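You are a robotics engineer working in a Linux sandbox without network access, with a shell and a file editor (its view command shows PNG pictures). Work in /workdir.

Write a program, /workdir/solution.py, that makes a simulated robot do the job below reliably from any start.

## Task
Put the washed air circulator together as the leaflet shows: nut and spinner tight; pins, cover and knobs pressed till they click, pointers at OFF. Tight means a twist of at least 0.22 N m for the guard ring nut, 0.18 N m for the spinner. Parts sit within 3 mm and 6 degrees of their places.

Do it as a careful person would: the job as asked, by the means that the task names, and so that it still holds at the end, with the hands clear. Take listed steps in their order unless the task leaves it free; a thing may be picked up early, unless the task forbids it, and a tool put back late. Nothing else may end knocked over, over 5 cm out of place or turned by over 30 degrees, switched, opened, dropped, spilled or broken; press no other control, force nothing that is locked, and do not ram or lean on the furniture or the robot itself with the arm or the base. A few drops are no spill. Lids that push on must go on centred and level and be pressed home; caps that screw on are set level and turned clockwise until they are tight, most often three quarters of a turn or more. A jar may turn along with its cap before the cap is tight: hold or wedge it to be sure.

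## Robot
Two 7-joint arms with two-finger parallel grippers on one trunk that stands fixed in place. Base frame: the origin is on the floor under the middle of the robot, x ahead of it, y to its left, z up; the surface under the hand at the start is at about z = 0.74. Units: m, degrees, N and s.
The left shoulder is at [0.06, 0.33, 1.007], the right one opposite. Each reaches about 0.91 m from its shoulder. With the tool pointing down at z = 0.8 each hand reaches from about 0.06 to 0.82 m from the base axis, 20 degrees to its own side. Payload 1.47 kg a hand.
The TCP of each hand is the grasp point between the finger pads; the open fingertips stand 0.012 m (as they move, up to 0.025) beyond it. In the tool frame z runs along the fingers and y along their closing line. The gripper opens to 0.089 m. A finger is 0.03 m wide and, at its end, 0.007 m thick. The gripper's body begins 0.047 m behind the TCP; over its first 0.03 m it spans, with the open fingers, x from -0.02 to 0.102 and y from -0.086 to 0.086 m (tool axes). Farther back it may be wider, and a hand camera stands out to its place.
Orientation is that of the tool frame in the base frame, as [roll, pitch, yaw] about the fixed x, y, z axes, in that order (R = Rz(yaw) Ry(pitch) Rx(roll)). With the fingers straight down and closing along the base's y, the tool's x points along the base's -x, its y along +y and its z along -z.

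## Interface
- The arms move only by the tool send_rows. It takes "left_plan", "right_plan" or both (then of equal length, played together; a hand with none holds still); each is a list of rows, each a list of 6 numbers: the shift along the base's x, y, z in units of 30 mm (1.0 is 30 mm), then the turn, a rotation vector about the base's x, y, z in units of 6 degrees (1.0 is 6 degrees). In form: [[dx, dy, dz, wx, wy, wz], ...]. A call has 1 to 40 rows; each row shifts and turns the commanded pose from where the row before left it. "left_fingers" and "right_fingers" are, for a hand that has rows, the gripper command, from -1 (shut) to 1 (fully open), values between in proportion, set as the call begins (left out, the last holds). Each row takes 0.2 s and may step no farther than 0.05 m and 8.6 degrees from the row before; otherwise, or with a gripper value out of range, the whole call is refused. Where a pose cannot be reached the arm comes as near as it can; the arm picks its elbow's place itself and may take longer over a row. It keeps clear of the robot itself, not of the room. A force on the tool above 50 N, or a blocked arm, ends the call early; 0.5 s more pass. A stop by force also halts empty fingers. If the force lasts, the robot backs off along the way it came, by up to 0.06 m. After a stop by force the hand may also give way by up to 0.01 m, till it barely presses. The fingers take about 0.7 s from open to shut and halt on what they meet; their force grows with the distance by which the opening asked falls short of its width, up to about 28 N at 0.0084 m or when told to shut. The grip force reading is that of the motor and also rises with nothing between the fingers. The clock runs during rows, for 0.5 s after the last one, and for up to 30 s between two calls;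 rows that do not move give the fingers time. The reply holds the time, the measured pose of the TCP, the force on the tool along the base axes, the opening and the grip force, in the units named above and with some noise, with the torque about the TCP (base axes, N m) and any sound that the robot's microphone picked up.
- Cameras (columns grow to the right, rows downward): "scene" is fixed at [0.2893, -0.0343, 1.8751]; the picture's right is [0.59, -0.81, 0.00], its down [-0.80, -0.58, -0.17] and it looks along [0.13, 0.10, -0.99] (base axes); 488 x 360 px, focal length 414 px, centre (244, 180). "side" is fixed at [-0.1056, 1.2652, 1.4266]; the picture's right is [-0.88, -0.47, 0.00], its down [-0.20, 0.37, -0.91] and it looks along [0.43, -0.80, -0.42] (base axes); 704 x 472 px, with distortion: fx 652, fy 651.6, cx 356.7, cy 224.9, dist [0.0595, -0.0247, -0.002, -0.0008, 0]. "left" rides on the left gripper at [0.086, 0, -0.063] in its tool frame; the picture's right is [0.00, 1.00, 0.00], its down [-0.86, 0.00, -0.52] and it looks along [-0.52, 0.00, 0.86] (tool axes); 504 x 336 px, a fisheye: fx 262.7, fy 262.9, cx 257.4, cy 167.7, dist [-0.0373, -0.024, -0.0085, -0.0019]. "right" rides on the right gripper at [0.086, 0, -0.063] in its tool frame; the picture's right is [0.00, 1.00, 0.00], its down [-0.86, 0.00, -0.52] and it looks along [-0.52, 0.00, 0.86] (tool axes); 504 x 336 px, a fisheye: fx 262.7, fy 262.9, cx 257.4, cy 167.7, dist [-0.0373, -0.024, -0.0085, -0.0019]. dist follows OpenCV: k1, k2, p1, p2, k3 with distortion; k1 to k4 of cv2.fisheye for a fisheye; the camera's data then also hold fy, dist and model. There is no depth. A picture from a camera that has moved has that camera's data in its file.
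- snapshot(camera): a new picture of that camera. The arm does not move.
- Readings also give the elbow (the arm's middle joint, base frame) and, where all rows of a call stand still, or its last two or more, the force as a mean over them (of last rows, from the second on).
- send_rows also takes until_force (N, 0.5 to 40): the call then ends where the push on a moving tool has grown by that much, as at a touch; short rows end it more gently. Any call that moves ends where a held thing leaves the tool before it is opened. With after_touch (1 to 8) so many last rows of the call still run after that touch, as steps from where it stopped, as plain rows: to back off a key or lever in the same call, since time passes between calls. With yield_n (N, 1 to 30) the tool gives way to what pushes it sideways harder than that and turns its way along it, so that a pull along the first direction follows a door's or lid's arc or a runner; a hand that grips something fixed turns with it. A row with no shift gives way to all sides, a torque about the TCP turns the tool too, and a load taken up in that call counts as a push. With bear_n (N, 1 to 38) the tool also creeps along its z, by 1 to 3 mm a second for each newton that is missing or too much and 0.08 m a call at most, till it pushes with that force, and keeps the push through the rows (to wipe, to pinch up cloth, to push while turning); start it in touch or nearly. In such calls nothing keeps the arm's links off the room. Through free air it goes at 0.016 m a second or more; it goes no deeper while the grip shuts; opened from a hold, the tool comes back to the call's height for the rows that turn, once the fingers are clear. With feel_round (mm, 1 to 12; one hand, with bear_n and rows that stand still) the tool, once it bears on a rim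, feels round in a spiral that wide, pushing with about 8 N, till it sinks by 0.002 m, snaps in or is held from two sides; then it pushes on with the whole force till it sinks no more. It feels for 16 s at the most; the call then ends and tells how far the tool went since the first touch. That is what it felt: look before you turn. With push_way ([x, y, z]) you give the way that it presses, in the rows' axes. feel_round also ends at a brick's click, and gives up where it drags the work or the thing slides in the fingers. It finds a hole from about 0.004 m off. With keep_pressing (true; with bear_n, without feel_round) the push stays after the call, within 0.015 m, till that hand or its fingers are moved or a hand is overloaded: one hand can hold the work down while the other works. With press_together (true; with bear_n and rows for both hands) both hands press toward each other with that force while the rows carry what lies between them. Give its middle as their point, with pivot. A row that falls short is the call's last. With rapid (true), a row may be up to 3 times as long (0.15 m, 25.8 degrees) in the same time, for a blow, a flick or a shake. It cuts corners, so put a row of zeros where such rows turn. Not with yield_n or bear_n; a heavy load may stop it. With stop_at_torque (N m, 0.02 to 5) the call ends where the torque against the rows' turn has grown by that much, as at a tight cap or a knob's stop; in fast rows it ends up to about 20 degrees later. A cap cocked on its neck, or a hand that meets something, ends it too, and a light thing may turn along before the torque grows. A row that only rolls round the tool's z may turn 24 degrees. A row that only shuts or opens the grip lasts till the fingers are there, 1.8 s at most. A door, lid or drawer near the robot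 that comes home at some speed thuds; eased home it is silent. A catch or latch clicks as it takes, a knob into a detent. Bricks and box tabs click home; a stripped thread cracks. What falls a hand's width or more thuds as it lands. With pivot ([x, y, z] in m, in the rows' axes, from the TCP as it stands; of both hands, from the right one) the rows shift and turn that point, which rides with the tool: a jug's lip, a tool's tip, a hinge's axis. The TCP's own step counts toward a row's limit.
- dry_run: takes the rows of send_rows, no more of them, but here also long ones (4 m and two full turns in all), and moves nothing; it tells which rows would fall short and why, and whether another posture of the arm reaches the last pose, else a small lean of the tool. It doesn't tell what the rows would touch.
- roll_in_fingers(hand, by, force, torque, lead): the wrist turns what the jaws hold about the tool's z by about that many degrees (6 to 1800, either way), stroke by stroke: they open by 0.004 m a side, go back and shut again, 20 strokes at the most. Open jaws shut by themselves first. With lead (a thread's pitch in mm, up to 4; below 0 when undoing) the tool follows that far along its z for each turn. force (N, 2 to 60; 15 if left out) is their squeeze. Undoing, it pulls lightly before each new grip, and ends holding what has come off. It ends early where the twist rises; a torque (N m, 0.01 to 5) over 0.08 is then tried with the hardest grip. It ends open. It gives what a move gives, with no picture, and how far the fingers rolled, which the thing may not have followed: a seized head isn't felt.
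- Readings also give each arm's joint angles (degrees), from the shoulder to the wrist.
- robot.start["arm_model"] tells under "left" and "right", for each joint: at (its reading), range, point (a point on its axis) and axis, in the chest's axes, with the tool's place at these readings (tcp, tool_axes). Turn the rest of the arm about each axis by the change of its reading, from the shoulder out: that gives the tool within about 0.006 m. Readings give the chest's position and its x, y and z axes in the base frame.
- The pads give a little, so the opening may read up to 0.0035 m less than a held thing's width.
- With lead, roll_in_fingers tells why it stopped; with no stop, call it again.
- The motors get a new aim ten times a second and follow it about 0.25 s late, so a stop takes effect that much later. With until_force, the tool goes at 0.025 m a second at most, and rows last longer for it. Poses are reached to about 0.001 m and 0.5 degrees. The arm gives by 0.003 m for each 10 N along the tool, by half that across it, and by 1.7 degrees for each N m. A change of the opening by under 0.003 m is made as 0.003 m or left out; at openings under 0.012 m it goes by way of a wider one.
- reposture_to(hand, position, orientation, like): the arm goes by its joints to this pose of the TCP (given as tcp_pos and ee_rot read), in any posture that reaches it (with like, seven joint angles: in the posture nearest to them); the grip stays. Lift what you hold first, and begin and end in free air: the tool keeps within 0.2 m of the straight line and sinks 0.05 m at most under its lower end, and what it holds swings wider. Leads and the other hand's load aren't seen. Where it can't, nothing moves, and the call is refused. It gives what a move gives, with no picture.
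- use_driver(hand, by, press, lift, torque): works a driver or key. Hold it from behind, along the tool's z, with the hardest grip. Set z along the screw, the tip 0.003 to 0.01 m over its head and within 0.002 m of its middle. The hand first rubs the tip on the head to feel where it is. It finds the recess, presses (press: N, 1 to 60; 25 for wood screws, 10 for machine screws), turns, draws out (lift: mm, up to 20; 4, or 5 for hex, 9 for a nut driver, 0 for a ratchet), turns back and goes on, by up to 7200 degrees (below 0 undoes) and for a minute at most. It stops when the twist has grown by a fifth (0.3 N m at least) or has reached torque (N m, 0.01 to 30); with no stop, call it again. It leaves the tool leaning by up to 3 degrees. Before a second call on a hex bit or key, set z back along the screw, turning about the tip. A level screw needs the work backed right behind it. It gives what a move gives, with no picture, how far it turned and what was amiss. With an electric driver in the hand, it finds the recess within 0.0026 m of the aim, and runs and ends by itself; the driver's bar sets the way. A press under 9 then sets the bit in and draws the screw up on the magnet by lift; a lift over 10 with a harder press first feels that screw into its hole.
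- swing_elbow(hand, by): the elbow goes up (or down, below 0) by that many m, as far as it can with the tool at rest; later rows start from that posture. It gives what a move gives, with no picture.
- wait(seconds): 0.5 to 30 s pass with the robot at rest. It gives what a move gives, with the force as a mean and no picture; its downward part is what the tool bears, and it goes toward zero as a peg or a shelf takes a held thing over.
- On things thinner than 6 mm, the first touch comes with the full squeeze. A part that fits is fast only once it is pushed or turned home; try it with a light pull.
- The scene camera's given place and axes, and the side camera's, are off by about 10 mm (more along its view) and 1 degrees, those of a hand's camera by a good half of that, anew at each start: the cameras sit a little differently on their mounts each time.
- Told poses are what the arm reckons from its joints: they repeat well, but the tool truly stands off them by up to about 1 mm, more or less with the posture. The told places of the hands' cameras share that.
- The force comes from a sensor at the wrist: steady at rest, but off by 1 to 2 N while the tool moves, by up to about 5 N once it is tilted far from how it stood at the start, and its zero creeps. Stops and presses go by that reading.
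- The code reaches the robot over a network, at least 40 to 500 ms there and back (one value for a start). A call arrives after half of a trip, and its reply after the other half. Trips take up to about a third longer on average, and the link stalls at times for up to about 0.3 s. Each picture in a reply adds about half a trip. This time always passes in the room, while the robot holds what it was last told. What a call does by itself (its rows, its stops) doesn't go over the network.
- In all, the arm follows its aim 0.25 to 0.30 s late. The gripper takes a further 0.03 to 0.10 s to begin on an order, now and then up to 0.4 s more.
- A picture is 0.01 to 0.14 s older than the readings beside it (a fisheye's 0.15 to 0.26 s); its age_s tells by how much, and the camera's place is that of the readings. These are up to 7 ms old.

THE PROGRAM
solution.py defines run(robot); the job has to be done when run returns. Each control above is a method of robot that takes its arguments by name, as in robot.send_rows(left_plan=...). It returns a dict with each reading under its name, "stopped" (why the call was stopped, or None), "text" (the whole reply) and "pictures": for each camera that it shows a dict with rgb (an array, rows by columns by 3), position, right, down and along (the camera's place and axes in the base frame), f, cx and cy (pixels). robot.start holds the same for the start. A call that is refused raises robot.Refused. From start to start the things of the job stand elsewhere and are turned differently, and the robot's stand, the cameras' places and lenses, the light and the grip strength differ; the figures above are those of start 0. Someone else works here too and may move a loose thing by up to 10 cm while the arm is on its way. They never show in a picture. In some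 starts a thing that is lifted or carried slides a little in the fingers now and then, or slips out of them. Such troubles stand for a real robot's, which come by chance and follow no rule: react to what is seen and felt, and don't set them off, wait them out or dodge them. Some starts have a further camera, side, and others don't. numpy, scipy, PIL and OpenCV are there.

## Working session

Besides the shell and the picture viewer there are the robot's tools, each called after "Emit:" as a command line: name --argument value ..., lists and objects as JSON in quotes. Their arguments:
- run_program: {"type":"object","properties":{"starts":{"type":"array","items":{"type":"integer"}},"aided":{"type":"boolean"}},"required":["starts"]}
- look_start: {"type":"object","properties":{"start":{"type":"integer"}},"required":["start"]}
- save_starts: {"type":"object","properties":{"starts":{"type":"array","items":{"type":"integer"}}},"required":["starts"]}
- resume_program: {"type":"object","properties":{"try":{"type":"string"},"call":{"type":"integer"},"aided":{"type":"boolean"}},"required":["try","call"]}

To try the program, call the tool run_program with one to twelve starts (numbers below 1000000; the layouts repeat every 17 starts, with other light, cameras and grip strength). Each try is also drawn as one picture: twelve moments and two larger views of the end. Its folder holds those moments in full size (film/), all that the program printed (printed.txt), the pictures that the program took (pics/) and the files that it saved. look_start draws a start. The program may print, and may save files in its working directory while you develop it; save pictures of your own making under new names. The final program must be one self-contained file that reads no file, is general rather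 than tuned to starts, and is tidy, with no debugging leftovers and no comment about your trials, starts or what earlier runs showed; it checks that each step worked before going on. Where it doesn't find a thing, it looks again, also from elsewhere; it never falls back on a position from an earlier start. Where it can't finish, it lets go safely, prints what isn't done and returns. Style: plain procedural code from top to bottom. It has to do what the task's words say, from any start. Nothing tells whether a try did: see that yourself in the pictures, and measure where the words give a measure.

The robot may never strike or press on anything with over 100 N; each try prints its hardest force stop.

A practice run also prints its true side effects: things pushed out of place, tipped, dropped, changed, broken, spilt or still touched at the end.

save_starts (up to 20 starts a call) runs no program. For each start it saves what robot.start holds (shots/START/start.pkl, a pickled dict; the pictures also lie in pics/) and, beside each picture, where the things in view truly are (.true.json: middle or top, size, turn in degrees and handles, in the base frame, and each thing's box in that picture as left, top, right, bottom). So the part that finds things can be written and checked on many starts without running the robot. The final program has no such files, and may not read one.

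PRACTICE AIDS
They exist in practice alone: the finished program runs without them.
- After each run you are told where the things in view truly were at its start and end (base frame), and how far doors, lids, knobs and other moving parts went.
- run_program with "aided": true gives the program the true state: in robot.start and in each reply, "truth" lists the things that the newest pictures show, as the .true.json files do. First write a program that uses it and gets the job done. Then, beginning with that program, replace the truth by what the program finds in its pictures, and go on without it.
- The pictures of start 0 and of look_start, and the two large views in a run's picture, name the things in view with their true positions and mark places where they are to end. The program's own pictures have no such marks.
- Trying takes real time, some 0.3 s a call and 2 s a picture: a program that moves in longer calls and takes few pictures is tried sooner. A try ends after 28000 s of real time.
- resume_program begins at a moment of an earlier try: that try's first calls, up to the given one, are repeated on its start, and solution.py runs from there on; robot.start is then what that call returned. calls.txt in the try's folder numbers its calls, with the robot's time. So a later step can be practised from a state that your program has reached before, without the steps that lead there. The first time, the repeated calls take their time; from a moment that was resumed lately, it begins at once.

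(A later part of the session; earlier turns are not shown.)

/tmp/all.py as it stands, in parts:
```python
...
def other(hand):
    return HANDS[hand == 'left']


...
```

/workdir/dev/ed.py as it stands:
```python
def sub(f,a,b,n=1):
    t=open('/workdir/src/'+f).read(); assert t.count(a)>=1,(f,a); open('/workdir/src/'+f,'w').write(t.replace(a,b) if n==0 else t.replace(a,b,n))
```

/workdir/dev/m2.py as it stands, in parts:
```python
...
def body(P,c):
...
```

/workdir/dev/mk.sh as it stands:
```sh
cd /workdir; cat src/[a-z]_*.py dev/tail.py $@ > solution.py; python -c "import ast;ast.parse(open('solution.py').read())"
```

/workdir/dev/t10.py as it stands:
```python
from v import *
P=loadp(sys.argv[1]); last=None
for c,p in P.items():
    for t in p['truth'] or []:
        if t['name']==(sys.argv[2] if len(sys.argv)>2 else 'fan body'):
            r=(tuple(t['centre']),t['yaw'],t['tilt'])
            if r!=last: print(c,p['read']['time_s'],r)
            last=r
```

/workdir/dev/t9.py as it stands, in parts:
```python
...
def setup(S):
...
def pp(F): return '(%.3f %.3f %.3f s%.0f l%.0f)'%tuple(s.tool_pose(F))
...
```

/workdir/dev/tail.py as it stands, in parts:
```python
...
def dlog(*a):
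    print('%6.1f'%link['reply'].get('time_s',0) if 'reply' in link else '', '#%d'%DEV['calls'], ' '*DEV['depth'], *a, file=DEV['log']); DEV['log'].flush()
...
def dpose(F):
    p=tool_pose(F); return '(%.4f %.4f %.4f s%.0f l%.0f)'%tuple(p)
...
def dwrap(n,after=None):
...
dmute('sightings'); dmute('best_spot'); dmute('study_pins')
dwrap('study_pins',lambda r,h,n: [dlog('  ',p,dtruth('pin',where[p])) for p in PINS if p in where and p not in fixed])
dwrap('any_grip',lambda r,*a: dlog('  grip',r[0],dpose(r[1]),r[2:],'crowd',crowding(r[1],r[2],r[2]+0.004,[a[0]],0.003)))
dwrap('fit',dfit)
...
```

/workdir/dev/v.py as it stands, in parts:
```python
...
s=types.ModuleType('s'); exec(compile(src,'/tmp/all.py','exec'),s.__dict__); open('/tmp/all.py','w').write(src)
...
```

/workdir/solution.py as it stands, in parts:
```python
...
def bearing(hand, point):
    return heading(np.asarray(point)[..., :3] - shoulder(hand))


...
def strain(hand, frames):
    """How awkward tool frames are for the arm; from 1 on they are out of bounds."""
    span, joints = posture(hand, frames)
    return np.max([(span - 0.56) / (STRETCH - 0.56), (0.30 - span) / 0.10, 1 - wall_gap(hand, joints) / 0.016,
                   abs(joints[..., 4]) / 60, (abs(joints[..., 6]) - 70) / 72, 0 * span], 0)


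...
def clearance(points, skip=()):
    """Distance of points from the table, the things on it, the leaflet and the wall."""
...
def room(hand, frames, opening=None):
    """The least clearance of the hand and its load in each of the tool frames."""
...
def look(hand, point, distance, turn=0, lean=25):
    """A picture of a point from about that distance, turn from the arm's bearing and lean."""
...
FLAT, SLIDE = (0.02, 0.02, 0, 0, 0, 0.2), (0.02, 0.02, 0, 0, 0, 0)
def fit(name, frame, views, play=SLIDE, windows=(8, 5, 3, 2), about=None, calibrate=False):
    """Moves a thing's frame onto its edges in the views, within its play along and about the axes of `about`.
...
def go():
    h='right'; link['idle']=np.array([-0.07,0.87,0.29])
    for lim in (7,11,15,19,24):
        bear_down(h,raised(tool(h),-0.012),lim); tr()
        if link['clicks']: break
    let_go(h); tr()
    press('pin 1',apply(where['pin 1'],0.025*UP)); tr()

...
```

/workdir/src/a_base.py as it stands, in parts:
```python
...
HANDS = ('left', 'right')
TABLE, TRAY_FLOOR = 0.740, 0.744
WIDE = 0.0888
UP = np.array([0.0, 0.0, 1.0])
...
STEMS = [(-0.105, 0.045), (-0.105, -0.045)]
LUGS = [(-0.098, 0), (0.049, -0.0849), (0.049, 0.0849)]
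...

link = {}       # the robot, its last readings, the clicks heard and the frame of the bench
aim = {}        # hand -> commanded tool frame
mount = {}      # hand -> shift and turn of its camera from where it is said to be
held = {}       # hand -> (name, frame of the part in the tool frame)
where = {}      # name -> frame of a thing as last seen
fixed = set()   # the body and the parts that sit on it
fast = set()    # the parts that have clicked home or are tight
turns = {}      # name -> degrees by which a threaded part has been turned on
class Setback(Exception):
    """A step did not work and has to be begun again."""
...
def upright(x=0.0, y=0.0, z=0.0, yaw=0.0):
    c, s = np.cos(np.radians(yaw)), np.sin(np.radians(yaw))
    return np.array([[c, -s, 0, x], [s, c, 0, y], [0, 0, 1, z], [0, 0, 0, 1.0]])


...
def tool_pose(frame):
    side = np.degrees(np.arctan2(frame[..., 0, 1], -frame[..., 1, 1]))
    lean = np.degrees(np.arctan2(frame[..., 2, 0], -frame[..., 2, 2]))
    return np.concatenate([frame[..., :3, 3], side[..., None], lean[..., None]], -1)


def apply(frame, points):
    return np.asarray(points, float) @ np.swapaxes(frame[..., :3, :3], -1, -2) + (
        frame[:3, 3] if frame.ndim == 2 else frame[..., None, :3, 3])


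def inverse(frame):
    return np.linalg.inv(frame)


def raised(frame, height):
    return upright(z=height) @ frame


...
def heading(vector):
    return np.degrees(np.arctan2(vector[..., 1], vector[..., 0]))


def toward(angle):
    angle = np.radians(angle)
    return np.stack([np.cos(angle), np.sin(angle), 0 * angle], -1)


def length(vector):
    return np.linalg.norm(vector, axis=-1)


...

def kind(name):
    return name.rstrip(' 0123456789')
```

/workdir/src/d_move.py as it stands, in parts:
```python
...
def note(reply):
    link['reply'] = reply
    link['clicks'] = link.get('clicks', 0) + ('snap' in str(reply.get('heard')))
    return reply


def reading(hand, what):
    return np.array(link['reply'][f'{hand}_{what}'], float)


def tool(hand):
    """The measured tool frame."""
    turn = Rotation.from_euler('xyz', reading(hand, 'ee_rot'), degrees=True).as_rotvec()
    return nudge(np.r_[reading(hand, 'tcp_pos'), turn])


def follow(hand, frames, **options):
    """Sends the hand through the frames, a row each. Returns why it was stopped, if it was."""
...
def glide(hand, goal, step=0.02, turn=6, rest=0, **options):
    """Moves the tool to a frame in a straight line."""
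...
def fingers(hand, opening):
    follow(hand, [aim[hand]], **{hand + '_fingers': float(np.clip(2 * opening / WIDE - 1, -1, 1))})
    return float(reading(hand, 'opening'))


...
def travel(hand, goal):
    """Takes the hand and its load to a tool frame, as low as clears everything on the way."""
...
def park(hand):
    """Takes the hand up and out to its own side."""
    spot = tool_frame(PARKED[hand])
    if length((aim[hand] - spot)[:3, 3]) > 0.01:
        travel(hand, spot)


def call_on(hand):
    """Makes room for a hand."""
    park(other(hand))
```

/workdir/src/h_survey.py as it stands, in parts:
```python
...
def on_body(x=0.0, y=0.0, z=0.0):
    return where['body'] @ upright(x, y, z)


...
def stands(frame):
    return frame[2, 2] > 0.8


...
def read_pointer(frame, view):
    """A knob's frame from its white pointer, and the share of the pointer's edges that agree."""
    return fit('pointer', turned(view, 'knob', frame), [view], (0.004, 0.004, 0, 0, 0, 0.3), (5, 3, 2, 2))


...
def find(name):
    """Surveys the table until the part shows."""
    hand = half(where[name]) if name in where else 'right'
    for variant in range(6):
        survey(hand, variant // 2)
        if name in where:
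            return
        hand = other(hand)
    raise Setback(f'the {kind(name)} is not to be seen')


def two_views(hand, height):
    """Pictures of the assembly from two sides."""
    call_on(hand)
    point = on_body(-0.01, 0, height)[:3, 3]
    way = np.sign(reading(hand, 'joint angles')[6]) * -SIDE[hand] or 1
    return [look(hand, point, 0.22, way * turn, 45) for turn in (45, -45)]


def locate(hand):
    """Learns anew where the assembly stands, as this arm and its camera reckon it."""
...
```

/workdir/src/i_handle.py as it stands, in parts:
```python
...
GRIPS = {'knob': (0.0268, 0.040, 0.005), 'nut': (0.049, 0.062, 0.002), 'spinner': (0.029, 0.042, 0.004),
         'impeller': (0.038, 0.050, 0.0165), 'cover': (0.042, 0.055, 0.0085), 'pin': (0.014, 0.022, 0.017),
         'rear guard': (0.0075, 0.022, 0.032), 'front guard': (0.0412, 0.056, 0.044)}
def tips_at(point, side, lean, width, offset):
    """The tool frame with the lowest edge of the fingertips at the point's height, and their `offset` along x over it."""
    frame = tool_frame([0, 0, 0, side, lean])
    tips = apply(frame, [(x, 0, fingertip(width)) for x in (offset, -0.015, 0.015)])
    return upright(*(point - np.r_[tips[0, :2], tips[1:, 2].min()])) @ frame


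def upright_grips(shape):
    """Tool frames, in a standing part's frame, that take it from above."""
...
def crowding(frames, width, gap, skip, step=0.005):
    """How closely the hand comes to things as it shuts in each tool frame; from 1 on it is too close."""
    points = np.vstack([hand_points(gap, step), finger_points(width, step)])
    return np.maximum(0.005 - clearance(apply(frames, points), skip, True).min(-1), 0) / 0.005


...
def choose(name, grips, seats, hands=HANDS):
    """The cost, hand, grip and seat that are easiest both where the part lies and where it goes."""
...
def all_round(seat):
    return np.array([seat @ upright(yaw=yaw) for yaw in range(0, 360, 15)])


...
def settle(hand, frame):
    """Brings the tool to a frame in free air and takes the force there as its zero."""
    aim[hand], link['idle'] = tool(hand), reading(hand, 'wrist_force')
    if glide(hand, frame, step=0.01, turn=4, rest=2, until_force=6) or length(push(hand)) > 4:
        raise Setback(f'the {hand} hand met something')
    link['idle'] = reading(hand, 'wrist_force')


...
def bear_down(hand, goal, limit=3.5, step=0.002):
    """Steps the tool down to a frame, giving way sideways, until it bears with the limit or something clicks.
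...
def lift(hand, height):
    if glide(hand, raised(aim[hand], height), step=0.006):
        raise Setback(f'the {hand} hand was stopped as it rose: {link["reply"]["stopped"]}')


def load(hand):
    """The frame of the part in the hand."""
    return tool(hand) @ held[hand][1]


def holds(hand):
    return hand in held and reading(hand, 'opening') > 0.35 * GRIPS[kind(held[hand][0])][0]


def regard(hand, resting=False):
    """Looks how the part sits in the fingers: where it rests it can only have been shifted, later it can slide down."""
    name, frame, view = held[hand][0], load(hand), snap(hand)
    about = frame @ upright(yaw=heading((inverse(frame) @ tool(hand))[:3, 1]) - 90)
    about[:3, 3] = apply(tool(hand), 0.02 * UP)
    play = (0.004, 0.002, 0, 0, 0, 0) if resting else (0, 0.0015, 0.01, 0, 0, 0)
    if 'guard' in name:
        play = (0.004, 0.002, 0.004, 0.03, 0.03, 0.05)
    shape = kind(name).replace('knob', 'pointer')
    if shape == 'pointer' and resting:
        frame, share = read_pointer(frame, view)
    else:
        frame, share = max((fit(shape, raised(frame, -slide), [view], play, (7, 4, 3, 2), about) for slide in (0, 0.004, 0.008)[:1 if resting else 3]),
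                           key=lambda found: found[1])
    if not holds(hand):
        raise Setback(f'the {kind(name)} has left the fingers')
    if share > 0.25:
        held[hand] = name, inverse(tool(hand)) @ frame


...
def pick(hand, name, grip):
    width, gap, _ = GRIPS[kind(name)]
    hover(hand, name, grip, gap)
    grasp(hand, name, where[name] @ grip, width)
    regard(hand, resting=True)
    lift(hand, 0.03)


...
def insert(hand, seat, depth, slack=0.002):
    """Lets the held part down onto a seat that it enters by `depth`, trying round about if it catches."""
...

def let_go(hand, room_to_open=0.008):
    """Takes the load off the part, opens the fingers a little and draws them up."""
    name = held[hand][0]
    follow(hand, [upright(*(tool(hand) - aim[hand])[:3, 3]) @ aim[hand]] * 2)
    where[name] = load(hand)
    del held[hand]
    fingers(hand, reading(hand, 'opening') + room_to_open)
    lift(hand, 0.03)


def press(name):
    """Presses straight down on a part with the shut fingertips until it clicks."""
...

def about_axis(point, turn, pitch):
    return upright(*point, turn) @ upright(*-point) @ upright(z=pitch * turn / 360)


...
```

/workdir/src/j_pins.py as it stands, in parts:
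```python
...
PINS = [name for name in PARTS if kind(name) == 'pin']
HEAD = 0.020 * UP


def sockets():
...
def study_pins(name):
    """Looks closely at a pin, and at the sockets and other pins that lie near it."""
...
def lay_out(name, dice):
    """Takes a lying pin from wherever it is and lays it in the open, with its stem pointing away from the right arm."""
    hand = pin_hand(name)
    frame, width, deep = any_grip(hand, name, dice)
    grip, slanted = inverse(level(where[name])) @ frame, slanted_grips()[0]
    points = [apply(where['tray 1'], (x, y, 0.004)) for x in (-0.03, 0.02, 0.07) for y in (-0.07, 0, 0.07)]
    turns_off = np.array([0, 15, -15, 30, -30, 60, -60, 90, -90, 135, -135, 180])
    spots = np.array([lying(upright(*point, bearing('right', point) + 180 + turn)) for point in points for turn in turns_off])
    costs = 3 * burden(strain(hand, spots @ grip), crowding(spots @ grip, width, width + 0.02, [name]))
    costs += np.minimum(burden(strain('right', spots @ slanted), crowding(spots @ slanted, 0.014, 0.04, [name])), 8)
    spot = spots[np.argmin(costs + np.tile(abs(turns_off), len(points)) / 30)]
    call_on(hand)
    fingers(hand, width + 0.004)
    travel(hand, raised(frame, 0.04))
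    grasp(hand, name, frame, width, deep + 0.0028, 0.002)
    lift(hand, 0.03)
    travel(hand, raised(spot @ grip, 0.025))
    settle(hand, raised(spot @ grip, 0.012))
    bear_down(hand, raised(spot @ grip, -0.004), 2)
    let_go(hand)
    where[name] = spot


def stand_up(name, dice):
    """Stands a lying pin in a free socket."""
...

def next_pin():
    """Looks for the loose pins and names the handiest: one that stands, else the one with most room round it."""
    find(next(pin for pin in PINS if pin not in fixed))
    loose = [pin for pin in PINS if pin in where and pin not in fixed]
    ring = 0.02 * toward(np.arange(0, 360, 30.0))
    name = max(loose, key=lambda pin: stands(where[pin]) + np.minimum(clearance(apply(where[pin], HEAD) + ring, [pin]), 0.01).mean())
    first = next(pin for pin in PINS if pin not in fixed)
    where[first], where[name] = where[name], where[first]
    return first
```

```bash
cd /workdir && for r in 020_start0 020_start1; do awk '/> tighten/{print; n=0} /stop_at_torque/{last=$0} /send l 2 /{buf=buf" "$(NF-6)} /> fit_(impeller|front)/{print last; print buf; buf=""} /> tighten/{buf=""}' runs/$r/log.txt | cut -c1-330; done; grep -n -A14 "twist\|torque" runs/020_start1/log.txt | grep -A14 "Tz.*[a-z]\{6\} " | tail -22 | cut -c1-220
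```

```text
 505.2 #290   > tighten nut 0.0013 0.109 0.22
 668.3 #346    . send l 23 {'stop_at_torque': 0.12} (0.4691 0.1406 0.8699 s-81 l-0) F [-0.9, 2.0, -0.1] Tz -0.45 o 0.0484 q3 14 q7 -55 stopped in row 18 (left hand): the torque grew by the amount asked; the commanded pose is now the measured one 
 0.06 0.06 0.01 0.01 0.01 0.02 0.01 0.04 0.04 0.06 0.08 0.14 0.71
 835.2 #450   > tighten spinner 0.0012 0.155 0.18
 988.3 #502    . send l 23 {'stop_at_torque': 0.12} (0.4678 0.1388 0.9184 s59 l0) F [-0.9, -1.4, 0.1] Tz -0.11 o 0.0293 q3 13 q7 84 stopped in row 6 (left hand): the torque grew by the amount asked; the commanded pose is now the measured one 
 0.08 0.07 0.03 0.02 0.02 0.03 0.03 0.44
 459.1 #291   > tighten nut 0.0013 0.109 0.22
 637.5 #359    . send l 23 {'stop_at_torque': 0.12} (0.6190 0.0901 0.8715 s107 l-0) F [-0.4, 1.1, 1.1] Tz -0.52 o 0.0484 q3 -2 q7 129 stopped in row 2 (left hand): the torque grew by the amount asked; the commanded pose is now the measured one 
 0.0 0.0 0.01 0.02 0.02 0.02 0.02 0.2 0.24 0.23 0.24 0.36 0.4 0.33 0.07 0.15 -0.11 0.03 0.34 0.61
 792.9 #459   > tighten spinner 0.0012 0.155 0.18
 935.9 #511    . send l 23 {'stop_at_torque': 0.12} (0.6186 0.0892 0.9186 s60 l-0) F [-1.3, -0.7, -0.1] Tz -0.1 o 0.0288 q3 6 q7 85 stopped in row 6 (left hand): the torque grew by the amount asked; the commanded pose is now the measured one 
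 0.02 0.02 0.01 0.01 0.01 0.02 0.02 0.11 0.08 0.16 0.24 0.25 0.17 0.35
434- 648.1 #365     . repo l 0  (0.5301 0.3878 0.9715 s7 l25) F [0.0, 0.1, -0.3] Tz 0.01 o 0.0617 q3 -2 q7 1  
435- 649.3 #366     . send l 2  (0.5300 0.3878 0.9543 s7 l25) F [0.2, 0.1, -0.1] Tz 0.01 o 0.0617 q3 -3 q7 0  
436- 650.7 #367     . send l 1 {'left_fingers': 1.0} (0.5300 0.3879 0.9543 s7 l25) F [0.13, 0.05, -0.15] Tz 0.01 o 0.0883 q3 -3 q7 0  
437- 650.7 #368     fit tray moved [0. 0. 0.] share 0.98 err [ 0.  -1.2  4. ] true [0.575, 0.374, 0.746] yaw -90.0/-90 tilt 0/0
438- 650.7 #368      seen front guard(23,-342) impeller(-119,199) cover(-82,-147) spinner(-12,-190) pin 1(-120,-404) pin 2(-150,-304) pin 3(-179,-368)
439- 650.7 #368   > install impeller 0.037
--
609: 935.9 #511    . send l 23 {'stop_at_torque': 0.12} (0.6186 0.0892 0.9186 s60 l-0) F [-1.3, -0.7, -0.1] Tz -0.1 o 0.0288 q3 6 q7 85 stopped in row 6 (left hand): the torque grew by the amount asked; the commanded pos
610- 937.0 #512    . send l 2  (0.6185 0.0892 0.9186 s59 l-0) F [-2.7, -1.3, -0.1] Tz 0.11 o 0.0288 q3 6 q7 84  
611- 938.3 #513    . send l 2  (0.6185 0.0892 0.9186 s58 l0) F [-2.8, -1.5, 0.4] Tz 0.08 o 0.0288 q3 6 q7 83  
612- 939.5 #514    . send l 2  (0.6185 0.0893 0.9185 s56 l-0) F [-3.9, -1.1, 0.1] Tz 0.16 o 0.0288 q3 6 q7 82  
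613- 940.6 #515    . send l 2  (0.6185 0.0893 0.9185 s55 l-0) F [-3.3, -1.6, -0.5] Tz 0.24 o 0.0288 q3 6 q7 80  
614- 941.8 #516    . send l 2  (0.6186 0.0893 0.9185 s53 l-0) F [-2.9, -1.6, -0.5] Tz 0.25 o 0.0288 q3 7 q7 79  
615- 943.0 #517    . send l 2  (0.6186 0.0894 0.9185 s52 l-0) F [-2.0, -1.9, -0.3] Tz 0.17 o 0.0288 q3 7 q7 77  
616- 944.1 #518    . send l 2  (0.6185 0.0893 0.9185 s51 l-0) F [-3.0, -1.3, 1.1] Tz 0.35 o 0.0288 q3 7 q7 76  
617- 945.3 #519    . send l 1 {'left_fingers': -0.05405405405405406} (0.6192 0.0899 0.9183 s50 l-0) F [-0.47, -0.31, -0.11] Tz 0.01 o 0.0425 q3 7 q7 75  
618- 947.2 #520    . send l 6  (0.6190 0.0900 0.9489 s50 l-0) F [-0.1, -0.2, -0.4] Tz 0.01 o 0.0425 q3 7 q7 75  
619- 947.2 #520  > fit_front_guard
620- 947.2 #520   > find front guard
621- 947.2 #520    > survey right 0
622- 948.2 #521     . send l 1  (0.6187 0.0896 0.9578 s50 l0) F [0.0, -0.1, -0.3] Tz 0.0 o 0.0425 q3 7 q7 75  
623- 950.9 #522     . repo l 0  (0.3792 0.5000 0.9998 s25 l5) F [0.1, -0.1, -0.6] Tz 0.01 o 0.0425 q3 -0 q7 -3  
```

```bash
cd /workdir/dev && python t10.py 20:1 'fan body' | tail -22 | cut -c1-120; python t10.py 20:1 'spinner' | tail -8 | cut -c1-120;  python t10.py 20:0 'fan body' | tail -12 | cut -c1-120; sed -n '/ 637.5 #359/,/fit_impeller/p' ../runs/020_start1/log.txt | cut -c1-150; sed -n '/ 668.3 #346/,/fit_impeller/p' ../runs/020_start0/log.txt | cut -c1-150;  sed -n '/ 988.3 #502/,/fit_front/p' ../runs/020_start0/log.txt | cut -c1-150
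```

```text
5 10.6 ((0.595, 0.09, 0.82), -90.0, 0)
368 650.7 ((0.595, 0.092, 0.82), -96.0, 0)
464 799.8 ((0.595, 0.093, 0.82), -96.0, 0)
5 10.6 ((0.607, -0.1, 0.753), 174.0, 0)
451 782.1 ((0.618, 0.09, 0.922), -171.0, 0)
464 799.8 ((0.62, 0.09, 0.906), -171.0, 0)
526 955.0 ((0.619, 0.09, 0.899), -174.0, 0)
5 11.4 ((0.445, 0.14, 0.82), -90.0, 0)
355 681.3 ((0.444, 0.141, 0.82), -93.0, 0)
511 1001.7 ((0.443, 0.14, 0.82), -93.0, 0)
 637.5 #359    . send l 23 {'stop_at_torque': 0.12} (0.6190 0.0901 0.8715 s107 l-0) F [-0.4, 1.1, 1.1] Tz -0.52 o 0.0484 q3 -2 q7 129 stopped in row 2
 638.6 #360    . send l 2  (0.6190 0.0901 0.8715 s107 l-0) F [-1.3, 0.1, 0.4] Tz 0.34 o 0.0484 q3 -2 q7 129  
 639.9 #361    . send l 2  (0.6190 0.0901 0.8715 s106 l-0) F [0.6, -0.6, -0.2] Tz 0.61 o 0.0484 q3 -2 q7 128  
 641.1 #362    . send l 1 {'left_fingers': 0.39639639639639634} (0.6190 0.0901 0.8715 s105 l-0) F [0.24, 0.04, -0.22] Tz 0.02 o 0.0617 q3 -2 q7 127  
 643.0 #363    . send l 6  (0.6196 0.0900 0.9019 s105 l-0) F [0.2, 0.0, -0.3] Tz 0.01 o 0.0617 q3 -2 q7 127  
 643.0 #363  > fit_impeller
 668.3 #346    . send l 23 {'stop_at_torque': 0.12} (0.4691 0.1406 0.8699 s-81 l-0) F [-0.9, 2.0, -0.1] Tz -0.45 o 0.0484 q3 14 q7 -55 stopped in row 
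 669.6 #347    . send l 2  (0.4691 0.1404 0.8699 s-81 l-0) F [-0.8, -0.4, 0.2] Tz 0.14 o 0.0484 q3 14 q7 -55  
 670.9 #348    . send l 2  (0.4690 0.1405 0.8699 s-82 l-0) F [0.0, -0.4, 0.1] Tz 0.71 o 0.0484 q3 14 q7 -56  
 672.2 #349    . send l 1 {'left_fingers': 0.39639639639639634} (0.4695 0.1395 0.8700 s-83 l-0) F [-0.04, 0.03, 0.09] Tz 0.02 o 0.0616 q3 14 q7 -57  
 674.3 #350    . send l 6  (0.4698 0.1399 0.9008 s-83 l-0) F [-0.1, 0.0, 0.3] Tz 0.02 o 0.0616 q3 14 q7 -58  
 674.3 #350  > fit_impeller
 988.3 #502    . send l 23 {'stop_at_torque': 0.12} (0.4678 0.1388 0.9184 s59 l0) F [-0.9, -1.4, 0.1] Tz -0.11 o 0.0293 q3 13 q7 84 stopped in row 6 (
 989.6 #503    . send l 2  (0.4678 0.1389 0.9185 s58 l-0) F [-1.8, -3.0, 0.0] Tz 0.44 o 0.0293 q3 13 q7 83  
 990.9 #504    . send l 1 {'left_fingers': -0.05405405405405406} (0.4683 0.1398 0.9184 s58 l-0) F [-0.52, -0.55, 0.3] Tz 0.03 o 0.0416 q3 12 q7 82  
 993.1 #505    . send l 6  (0.4684 0.1398 0.9488 s58 l-0) F [-0.1, -0.3, 0.1] Tz 0.03 o 0.0416 q3 12 q7 82  
 993.1 #505  > fit_front_guard
```

```bash
cd /workdir/dev && python - <<'E'
from ed import sub
t=open('../src/i_handle.py').read()
t=t[:t.index('def about_axis')]+'''def screwed(frame, point, pitch, first, last, step):
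    """Tool frames that follow a thread clockwise about an upright axis through the point, from one angle to another."""
    angles = np.linspace(first, last, int(abs(last - first) / step) + 2)[1:]
    return [upright(*point, -angle) @ upright(*-point) @ raised(frame, -pitch * angle / 360) for angle in angles]


def wrench(hand, point, pitch, torque, idle):
    """Turns on in small steps and tells whether the twist has come to lie well over the torque."""
    twists = []
    while len(twists) < 20 and (len(twists) < 3 or max(twists[-2:]) > 0.08):
        follow(hand, screwed(aim[hand], point, pitch, 0, 1.2, 2) * 2)
        twists.append(reading(hand, 'torque')[2] - idle)
        if twists[-1] > 1.85 * torque or sum(twist > 1.3 * torque for twist in twists) > 3:
            return True
    return False


def tighten(name, pitch, low, torque):
    """Turns a part down its six turns of thread, stroke by stroke and the last one slowly, until it is tight."""
    hand, (width, gap, _) = 'left', GRIPS[name]
    locate(hand)
    point = on_body(z=low)[:3, 3]
    for lean, swing in ((0, 264), (5, 140), (8, 120), (12, 100), (16, 90), (22, 80)):
        start = tips_at(point, bearing(hand, point) + swing / 2, lean, width, -0.0005 * lean)
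        if strain(hand, np.array([start] + screwed(start, point, pitch, 0, swing, 10))).max() < 0.95:
            break
    step = 8 if lean else 12
    fingers(hand, gap)
    travel(hand, raised(start, 0.03))
    settle(hand, raised(start, 0.02))
    if bear_down(hand, start, 4, 0.004) > 0.002:
        raise Setback(f'the fingers met something beside the {name}')
    while turns[name] < 3600:
        idle = reading(hand, 'torque')[2]
        if abs(fingers(hand, 0) - width) > 0.003:
            if not turns[name]:
                forget(name)
            raise Setback(f'the fingers did not close on the {name}')
        quick = np.clip(2040 - turns[name], 0, swing)
        stroke = screwed(start, point, pitch, 0, quick, step) + screwed(start, point, pitch, quick, swing, 2.5)
        tight = follow(hand, stroke, stop_at_torque=0.12) and wrench(hand, point, pitch, torque, idle)
        fingers(hand, gap)
        aim[hand] = tool(hand)
        done = (tool_pose(start)[3] - tool_pose(aim[hand])[3] + 20) % 360 - 20
        turns[name] += done
        if tight and turns[name] < 1500:
            raise Setback(f'the {name} binds before it is down')
        if tight:
            fast.add(name)
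            return lift(hand, 0.03)
        follow(hand, screwed(start, point, pitch, done, 0, step) + [start])
    del turns[name]
    raise Setback(f'the {name} does not get tight')
'''
open('../src/i_handle.py','w').write(t)
sub('i_handle.py',"""    if 'guard' in name:
        play =""","""    if resting and not stands(frame):
        play = (0, 0.002, 0.004, 0.2, 0, 0)
    if 'guard' in name:
        play =""")
sub('a_base.py',"def kind(name):\n    return name.rstrip(' 0123456789')\n","""def kind(name):
    return name.rstrip(' 0123456789')


def forget(name):
    where.pop(name, None)
    turns.pop(name, None)
    fixed.discard(name)
""")
sub('a_base.py',"link = {}       # the robot, its last readings, the clicks heard and the frame of the bench","link = {}       # the robot, its last readings, the clicks heard, the hand at work and the frame of the bench")
sub('d_move.py',"    park(other(hand))\n","    park(other(hand))\n    link['hand'] = hand\n")
sub('h_survey.py','''    """Surveys the table until the part shows."""
''','''    """Surveys the table until the part shows, unless it sits on the body."""
    if name in fixed:
        return
''')
sub('j_pins.py',"HEAD = 0.020 * UP\n","HEAD = 0.020 * UP\nDICE = np.random.default_rng(0)\n")
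sub('j_pins.py',", dice","",0)
sub('j_pins.py',"dice.","DICE.",0)
t=open('../src/j_pins.py').read()
t=t[:t.index('def next_pin')]+'''def next_pin(name):
    """Gives the name to the handiest loose pin: one that stands, else the one with most room round it."""
    find(name)
    ring = 0.02 * toward(np.arange(0, 360, 30.0))
    best = max((pin for pin in PINS if pin in where and pin not in fixed),
               key=lambda pin: stands(where[pin]) + np.minimum(clearance(apply(where[pin], HEAD) + ring, [pin]), 0.01).mean())
    where[best], where[name] = where[name], where[best]


'''
open('../src/j_pins.py','w').write(t)
E
cat > ../src/k_job.py <<'E'
# ---------------------------------------------------------------- the steps of the leaflet

def install(name, seats, depth, slack=0.002, force=0):
    """Takes a part from where it was last seen to one of its seats, given in the body's frame, and pushes it on with a force."""
    _, hand, grip, seat = choose(name, upright_grips(kind(name)), where['body'] @ seats)
    if not hand:
        raise Setback(f'there is no way to take the {kind(name)}')
    seat = inverse(where['body']) @ seat
    locate(hand)
    pick(hand, name, grip)
    seat, clicks = where['body'] @ seat, link['clicks']
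    insert(hand, seat, depth, slack)
    if force:
        bear_down(hand, raised(tool(hand), -0.012), force)
        seat = raised(seat, (load(hand) - seat)[2, 3])
    if link['clicks'] > clicks:
        fast.add(name)
    fixed.add(name)
    let_go(hand, seat)


def fit_knob(name):
    seat = upright(*STEMS[int(name[-1]) - 1], 0.028)[None]
    if name not in fixed:
        find(name)
        install(name, seat, 0.010)
    for _ in range(3):
        if name in fast:
            return
        view = look(link['hand'], apply(where[name], 0.017 * UP), 0.16, 0, 40)
        frame, share = read_pointer(where[name], view)
        if max(share, fit('knob', where[name], [view])[1]) < 0.35:
            forget(name)
            raise Setback('the knob is not on its stem')
        if share < 0.5 or abs(heading((inverse(where['body']) @ frame)[:3, 0])) < 4:
            return press(name)
        where[name] = frame
        install(name, seat, 0.010)
    raise Setback('the knob does not point at OFF')


def fit_rear_guard(name):
    if name not in fixed:
        find(name)
        install(name, upright(z=0.100)[None], 0.018)
    frame, share = fit(name, where[name], two_views(link['hand'], 0.12), FLAT)
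    if share < 0.4:
        raise Setback('the rear guard is not seen on its place')
    where[name] = frame


def fit_nut(name):
    if name not in turns:
        find(name)
        install(name, all_round(upright(z=0.110)), 0.008)
        turns[name] = 0
    tighten(name, 0.0013, 0.109, 0.22)
    where[name] = on_body(z=0.103)


def fit_impeller(name):
    if name not in fixed:
        find(name)
        install(name, all_round(upright(z=0.124)), 0.037)


def fit_spinner(name):
    if name not in turns:
        find(name)
        install(name, all_round(upright(z=0.157)), 0.004, 0.0015)
        turns[name] = 0
    tighten(name, 0.0012, 0.155, 0.18)
    where[name] = on_body(z=0.150)


def fit_front_guard(name):
    seat = inverse(where['body']) @ raised(where['rear guard'], 0.036)
    lugs = [(x, y, 0) for x, y in LUGS]
    if name not in fixed:
        find(name)
        install(name, seat[None], 0.005)
    for allowed in (0.0022, 0.0026, 0.003):
        frame, share = fit(name, where[name], two_views(link['hand'], 0.14), FLAT)
        if share < 0.4:
            raise Setback('the front guard is not seen on its place')
        where[name] = frame
        if length(apply(frame, lugs) - apply(where['body'] @ seat, lugs)).max() < allowed:
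            return
        install(name, seat[None], 0.005)
    raise Setback('the lugs of the guards do not meet')


def fit_pin(name):
    if name not in fixed:
        next_pin(name)
        study_pins(name)
        if not stands(where[name]):
            stand_up(name)
            study_pins(name)
        if not stands(where[name]):
            raise Setback('the pin does not stand in its socket')
        seat = inverse(where['body']) @ where['front guard'] @ upright(*LUGS[PINS.index(name)], 0.006)
        install(name, all_round(seat), 0.003, 0.0015, 20)
    if name not in fast:
        press(name)


def fit_cover(name):
    if name not in fixed:
        find(name)
        install(name, all_round(inverse(where['body']) @ raised(where['front guard'], 0.048)), 0.006, 0.004)
    if name not in fast:
        press(name)


# ---------------------------------------------------------------- the job

def put_back(hand):
    """Returns the held part to where it was taken."""
    back = where[held[hand][0]] @ inverse(held[hand][1])
    lift(hand, 0.02)
    travel(hand, raised(back, 0.03))
    settle(hand, raised(back, 0.015))
    bear_down(hand, raised(back, -0.004))
    let_go(hand)


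def recover():
    """Frees the hand at work after a setback."""
    hand = link['hand']
    aim[hand] = tool(hand)
    if holds(hand):
        return put_back(hand)
    if hand in held:
        forget(held.pop(hand)[0])
    if room(hand, aim[hand]) < 0.02:
        fingers(hand, min(reading(hand, 'opening') + 0.006, WIDE))
        lift(hand, 0.03)


def set_down():
    """Lowers a part that is still held onto whatever lies below it, and lets go."""
    hand = link['hand']
    if holds(hand):
        glide(hand, raised(aim[hand], TABLE - load(hand)[2, 3]), step=0.005, until_force=4)
        let_go(hand)


def persist(step, *arguments, tries=7):
    """Does a step, and after a setback frees the hand and does it again. Tells whether it worked."""
    for attempt in range(tries):
        try:
            if attempt:
                recover()
            step(*arguments)
            return True
        except (Setback, link['robot'].Refused) as trouble:
            print(f'Setback: {trouble}')
    return False


def run(robot):
    link.update(robot=robot, hand='left')
    note(robot.start)
    fixed.add('body')
    for hand in HANDS:
        aim[hand], mount[hand] = tool(hand), np.zeros(6)
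    ready = persist(find_body, tries=2) and all(persist(calibrate, hand) and persist(survey, hand) for hand in HANDS)
    steps = {'knob 1': fit_knob, 'knob 2': fit_knob, 'rear guard': fit_rear_guard, 'nut': fit_nut, 'impeller': fit_impeller,
             'spinner': fit_spinner, 'front guard': fit_front_guard, **dict.fromkeys(PINS, fit_pin), 'cover': fit_cover}
    for name in list(steps):
        if not (ready and persist(steps[name], name)):
            break
        del steps[name]
    if steps and ready:
        persist(recover, tries=2)
        persist(set_down, tries=1)
    for hand in HANDS if ready else ():
        persist(park, hand, tries=2)
    print('Not done: ' + ', '.join(steps) if steps else 'The air circulator is put together.')
E
python - <<'E'
from ed import sub
sub('i_handle.py','''def let_go(hand, room_to_open=0.008):
    """Takes the load off the part, opens the fingers a little and draws them up."""
''','''def let_go(hand, place=None):
    """Takes the load off the part, notes its place, opens the fingers a little and draws them up."""
''')
sub('i_handle.py',"    where[name] = load(hand)\n    del held[hand]\n    fingers(hand, reading(hand, 'opening') + room_to_open)","    where[name] = load(hand) if place is None else place\n    del held[hand]\n    fingers(hand, reading(hand, 'opening') + 0.008)")
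sub('j_pins.py',"    let_go(hand)\n    where[name] = spot\n","    let_go(hand, spot)\n")
sub('j_pins.py',"            let_go(hand)\n            where[name] = raised(seat, -0.007)\n            return\n","            return let_go(hand, raised(seat, -0.007))\n")
t=open('tail.py').read()
t=t.replace("lambda r,h,n: [dlog('  ',p","lambda r,n: [dlog('  ',p").replace("dwrap('any_grip',lambda r,*a: dlog('  grip',r[0],dpose(r[1]),r[2:],'crowd',crowding(r[1],r[2],r[2]+0.004,[a[0]],0.003)))","dwrap('any_grip',lambda r,*a: dlog('  grip',dpose(r[0]),r[1:],'crowd',crowding(r[0],r[1],r[1]+0.004,[a[1]],0.003),'strain',strain(a[0],r[0])))")
open('tail.py','w').write(t)
E
sh mk.sh; python -m pyflakes /workdir/solution.py 2>&1 | head
cat > t24.py <<'E'
from t9 import *
for S in map(int,sys.argv[1:]):
    setup(S); s.fixed.add('body'); out=[]
    for n,seats in (('knob 1',s.upright(*s.STEMS[0],0.028)[None]),('knob 2',s.upright(*s.STEMS[1],0.028)[None]),('rear guard',s.upright(z=0.1)[None]),('nut',s.all_round(s.upright(z=.11))),('impeller',s.all_round(s.upright(z=.124))),('spinner',s.all_round(s.upright(z=.157))),('front guard',s.upright(z=.136)[None]),('cover',s.all_round(s.upright(z=.184)))):
        k=s.kind(n); c,h,g,seat=s.choose(n,s.upright_grips(k),s.where['body']@seats)
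        if not h: out.append(n+' NONE'); continue
        A,B=s.where[n]@g,seat@g; w,gap,_=s.GRIPS[k]
        out.append('%s %s%.1f'%(n[:4],h[0],c))
        if c>2.5: out[-1]+=' [%s st %.2f %.2f cr %s]'%(pp(A),s.strain(h,A),s.strain(h,B),s.crowding(np.array([A,B]),w,gap,[n]))
        s.where[n]=seat; s.fixed.add(n)
    print(S,' | '.join(out))
E
time python t24.py $(seq 0 16)
```

```text
python3.13: No module named pyflakesTraceback (most recent call last):
  File "<string>", line 1, in <module>
    import ast;ast.parse(open('solution.py').read())
               ~~~~~~~~~^^^^^^^^^^^^^^^^^^^^^^^^^^^^
    return compile(source, filename, mode, flags,
                   _feature_version=feature_version, optimize=optimize)
  File "<unknown>", line 1127
    lean, deep = DICE.choice([0.uniform(0, 45)]).choice([0.0055, 0.003, -0.0015], p=[0.5, 0.3, 0.2])
                               ^
SyntaxError: invalid decimal literal
Traceback (most recent call last):
  File "/workdir/dev/t24.py", line 1, in <module>
    from t9 import *
  File "/workdir/dev/t9.py", line 1, in <module>
    from v import *
  File "/workdir/dev/v.py", line 4, in <module>
    s=types.ModuleType('s'); exec(compile(src,'/tmp/all.py','exec'),s.__dict__); open('/tmp/all.py','w').write(src)
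                                  ~~~~~~~^^^^^^^^^^^^^^^^^^^^^^^^^^
  File "/tmp/all.py", line 1127
    lean, deep = DICE.choice([0.uniform(0, 45)]).choice([0.0055, 0.003, -0.0015], p=[0.5, 0.3, 0.2])
                               ^
SyntaxError: invalid decimal literal

real	0m0.288s
user	0m0.305s
sys	0m0.057s
```

```bash
cd /workdir/dev && python - <<'E'
from ed import sub
sub('j_pins.py',"DICE.choice([0.uniform(0, 45)]).choice(","DICE.choice([0, DICE.uniform(0, 45)]), DICE.choice(")
E
grep -n -i "dice" ../src/*.py; sh mk.sh; time python t24.py $(seq 0 16)
```

```text
../src/j_pins.py:5:DICE = np.random.default_rng(0)
../src/j_pins.py:57:        turn = DICE.choice([DICE.uniform(0, 360), 90 * DICE.integers(4)])
../src/j_pins.py:58:        lean, deep = DICE.choice([0, DICE.uniform(0, 45)]), DICE.choice([0.0055, 0.003, -0.0015], p=[0.5, 0.3, 0.2])
0 knob l0.5 | knob l0.2 | rear l0.0 | nut l0.0 | impe l0.4 | spin l0.0 | fron r0.1 | cove l0.3
1 knob l0.0 | knob r0.0 | rear l0.0 | nut r0.3 | impe l0.0 | spin r0.3 | fron r0.4 | cove l0.3
2 knob l0.3 | knob r1.3 | rear l0.0 | nut r0.3 | impe l0.0 | spin l0.0 | fron r0.4 | cove r0.6
3 knob l0.9 | knob r0.4 | rear l0.0 | nut r1.1 | impe l0.3 | spin l0.5 | fron r1.0 | cove l0.6
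4 knob r6.4 [(0.455 -0.050 0.776 s147 l8) st 0.74 0.12 cr [1.15 0.  ]] | knob r0.8 | rear l0.0 | nut r0.3 | impe l0.0 | spin r0.3 | fron r0.4 | cove l1.0
5 knob l0.0 | knob r0.1 | rear l0.0 | nut r0.6 | impe l0.1 | spin l0.3 | fron r0.7 | cove l0.4
6 knob l0.0 | knob r0.1 | rear l0.0 | nut l0.6 | impe l0.0 | spin l0.4 | fron r0.8 | cove l0.4
7 knob r0.6 | knob r0.0 | rear l0.0 | nut r0.3 | impe l0.0 | spin l0.2 | fron r0.4 | cove r0.6
8 knob r0.4 | knob l0.0 | rear l0.0 | nut l0.0 | impe l0.4 | spin l0.0 | fron r0.1 | cove l0.3
9 knob r0.4 | knob r0.1 | rear l0.0 | nut r0.7 | impe l0.3 | spin r0.7 | fron r0.9 | cove r1.0
10 knob l0.0 | knob r0.0 | rear l0.0 | nut l0.2 | impe l0.0 | spin l0.2 | fron r0.4 | cove l0.3
11 knob r0.2 | knob r0.0 | rear l0.0 | nut r0.5 | impe l0.1 | spin r0.5 | fron r0.6 | cove r0.8
12 knob r0.2 | knob r0.0 | rear l0.0 | nut r0.5 | impe l0.1 | spin r0.5 | fron r0.6 | cove l0.6
13 knob l0.0 | knob r0.1 | rear l0.0 | nut r0.7 | impe l0.1 | spin l0.1 | fron r0.7 | cove l0.4
14 knob r0.5 | knob r0.2 | rear l0.0 | nut r0.7 | impe l0.3 | spin r0.7 | fron r0.9 | cove l0.9
15 knob r0.5 | knob r0.0 | rear l0.0 | nut r0.5 | impe l0.1 | spin r0.5 | fron r0.6 | cove l0.6
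16 knob r1.1 | knob r0.4 | rear l0.0 | nut r1.1 | impe l0.2 | spin l0.6 | fron r1.0 | cove l0.5
real	0m33.545s
user	0m32.339s
sys	0m1.289s
```

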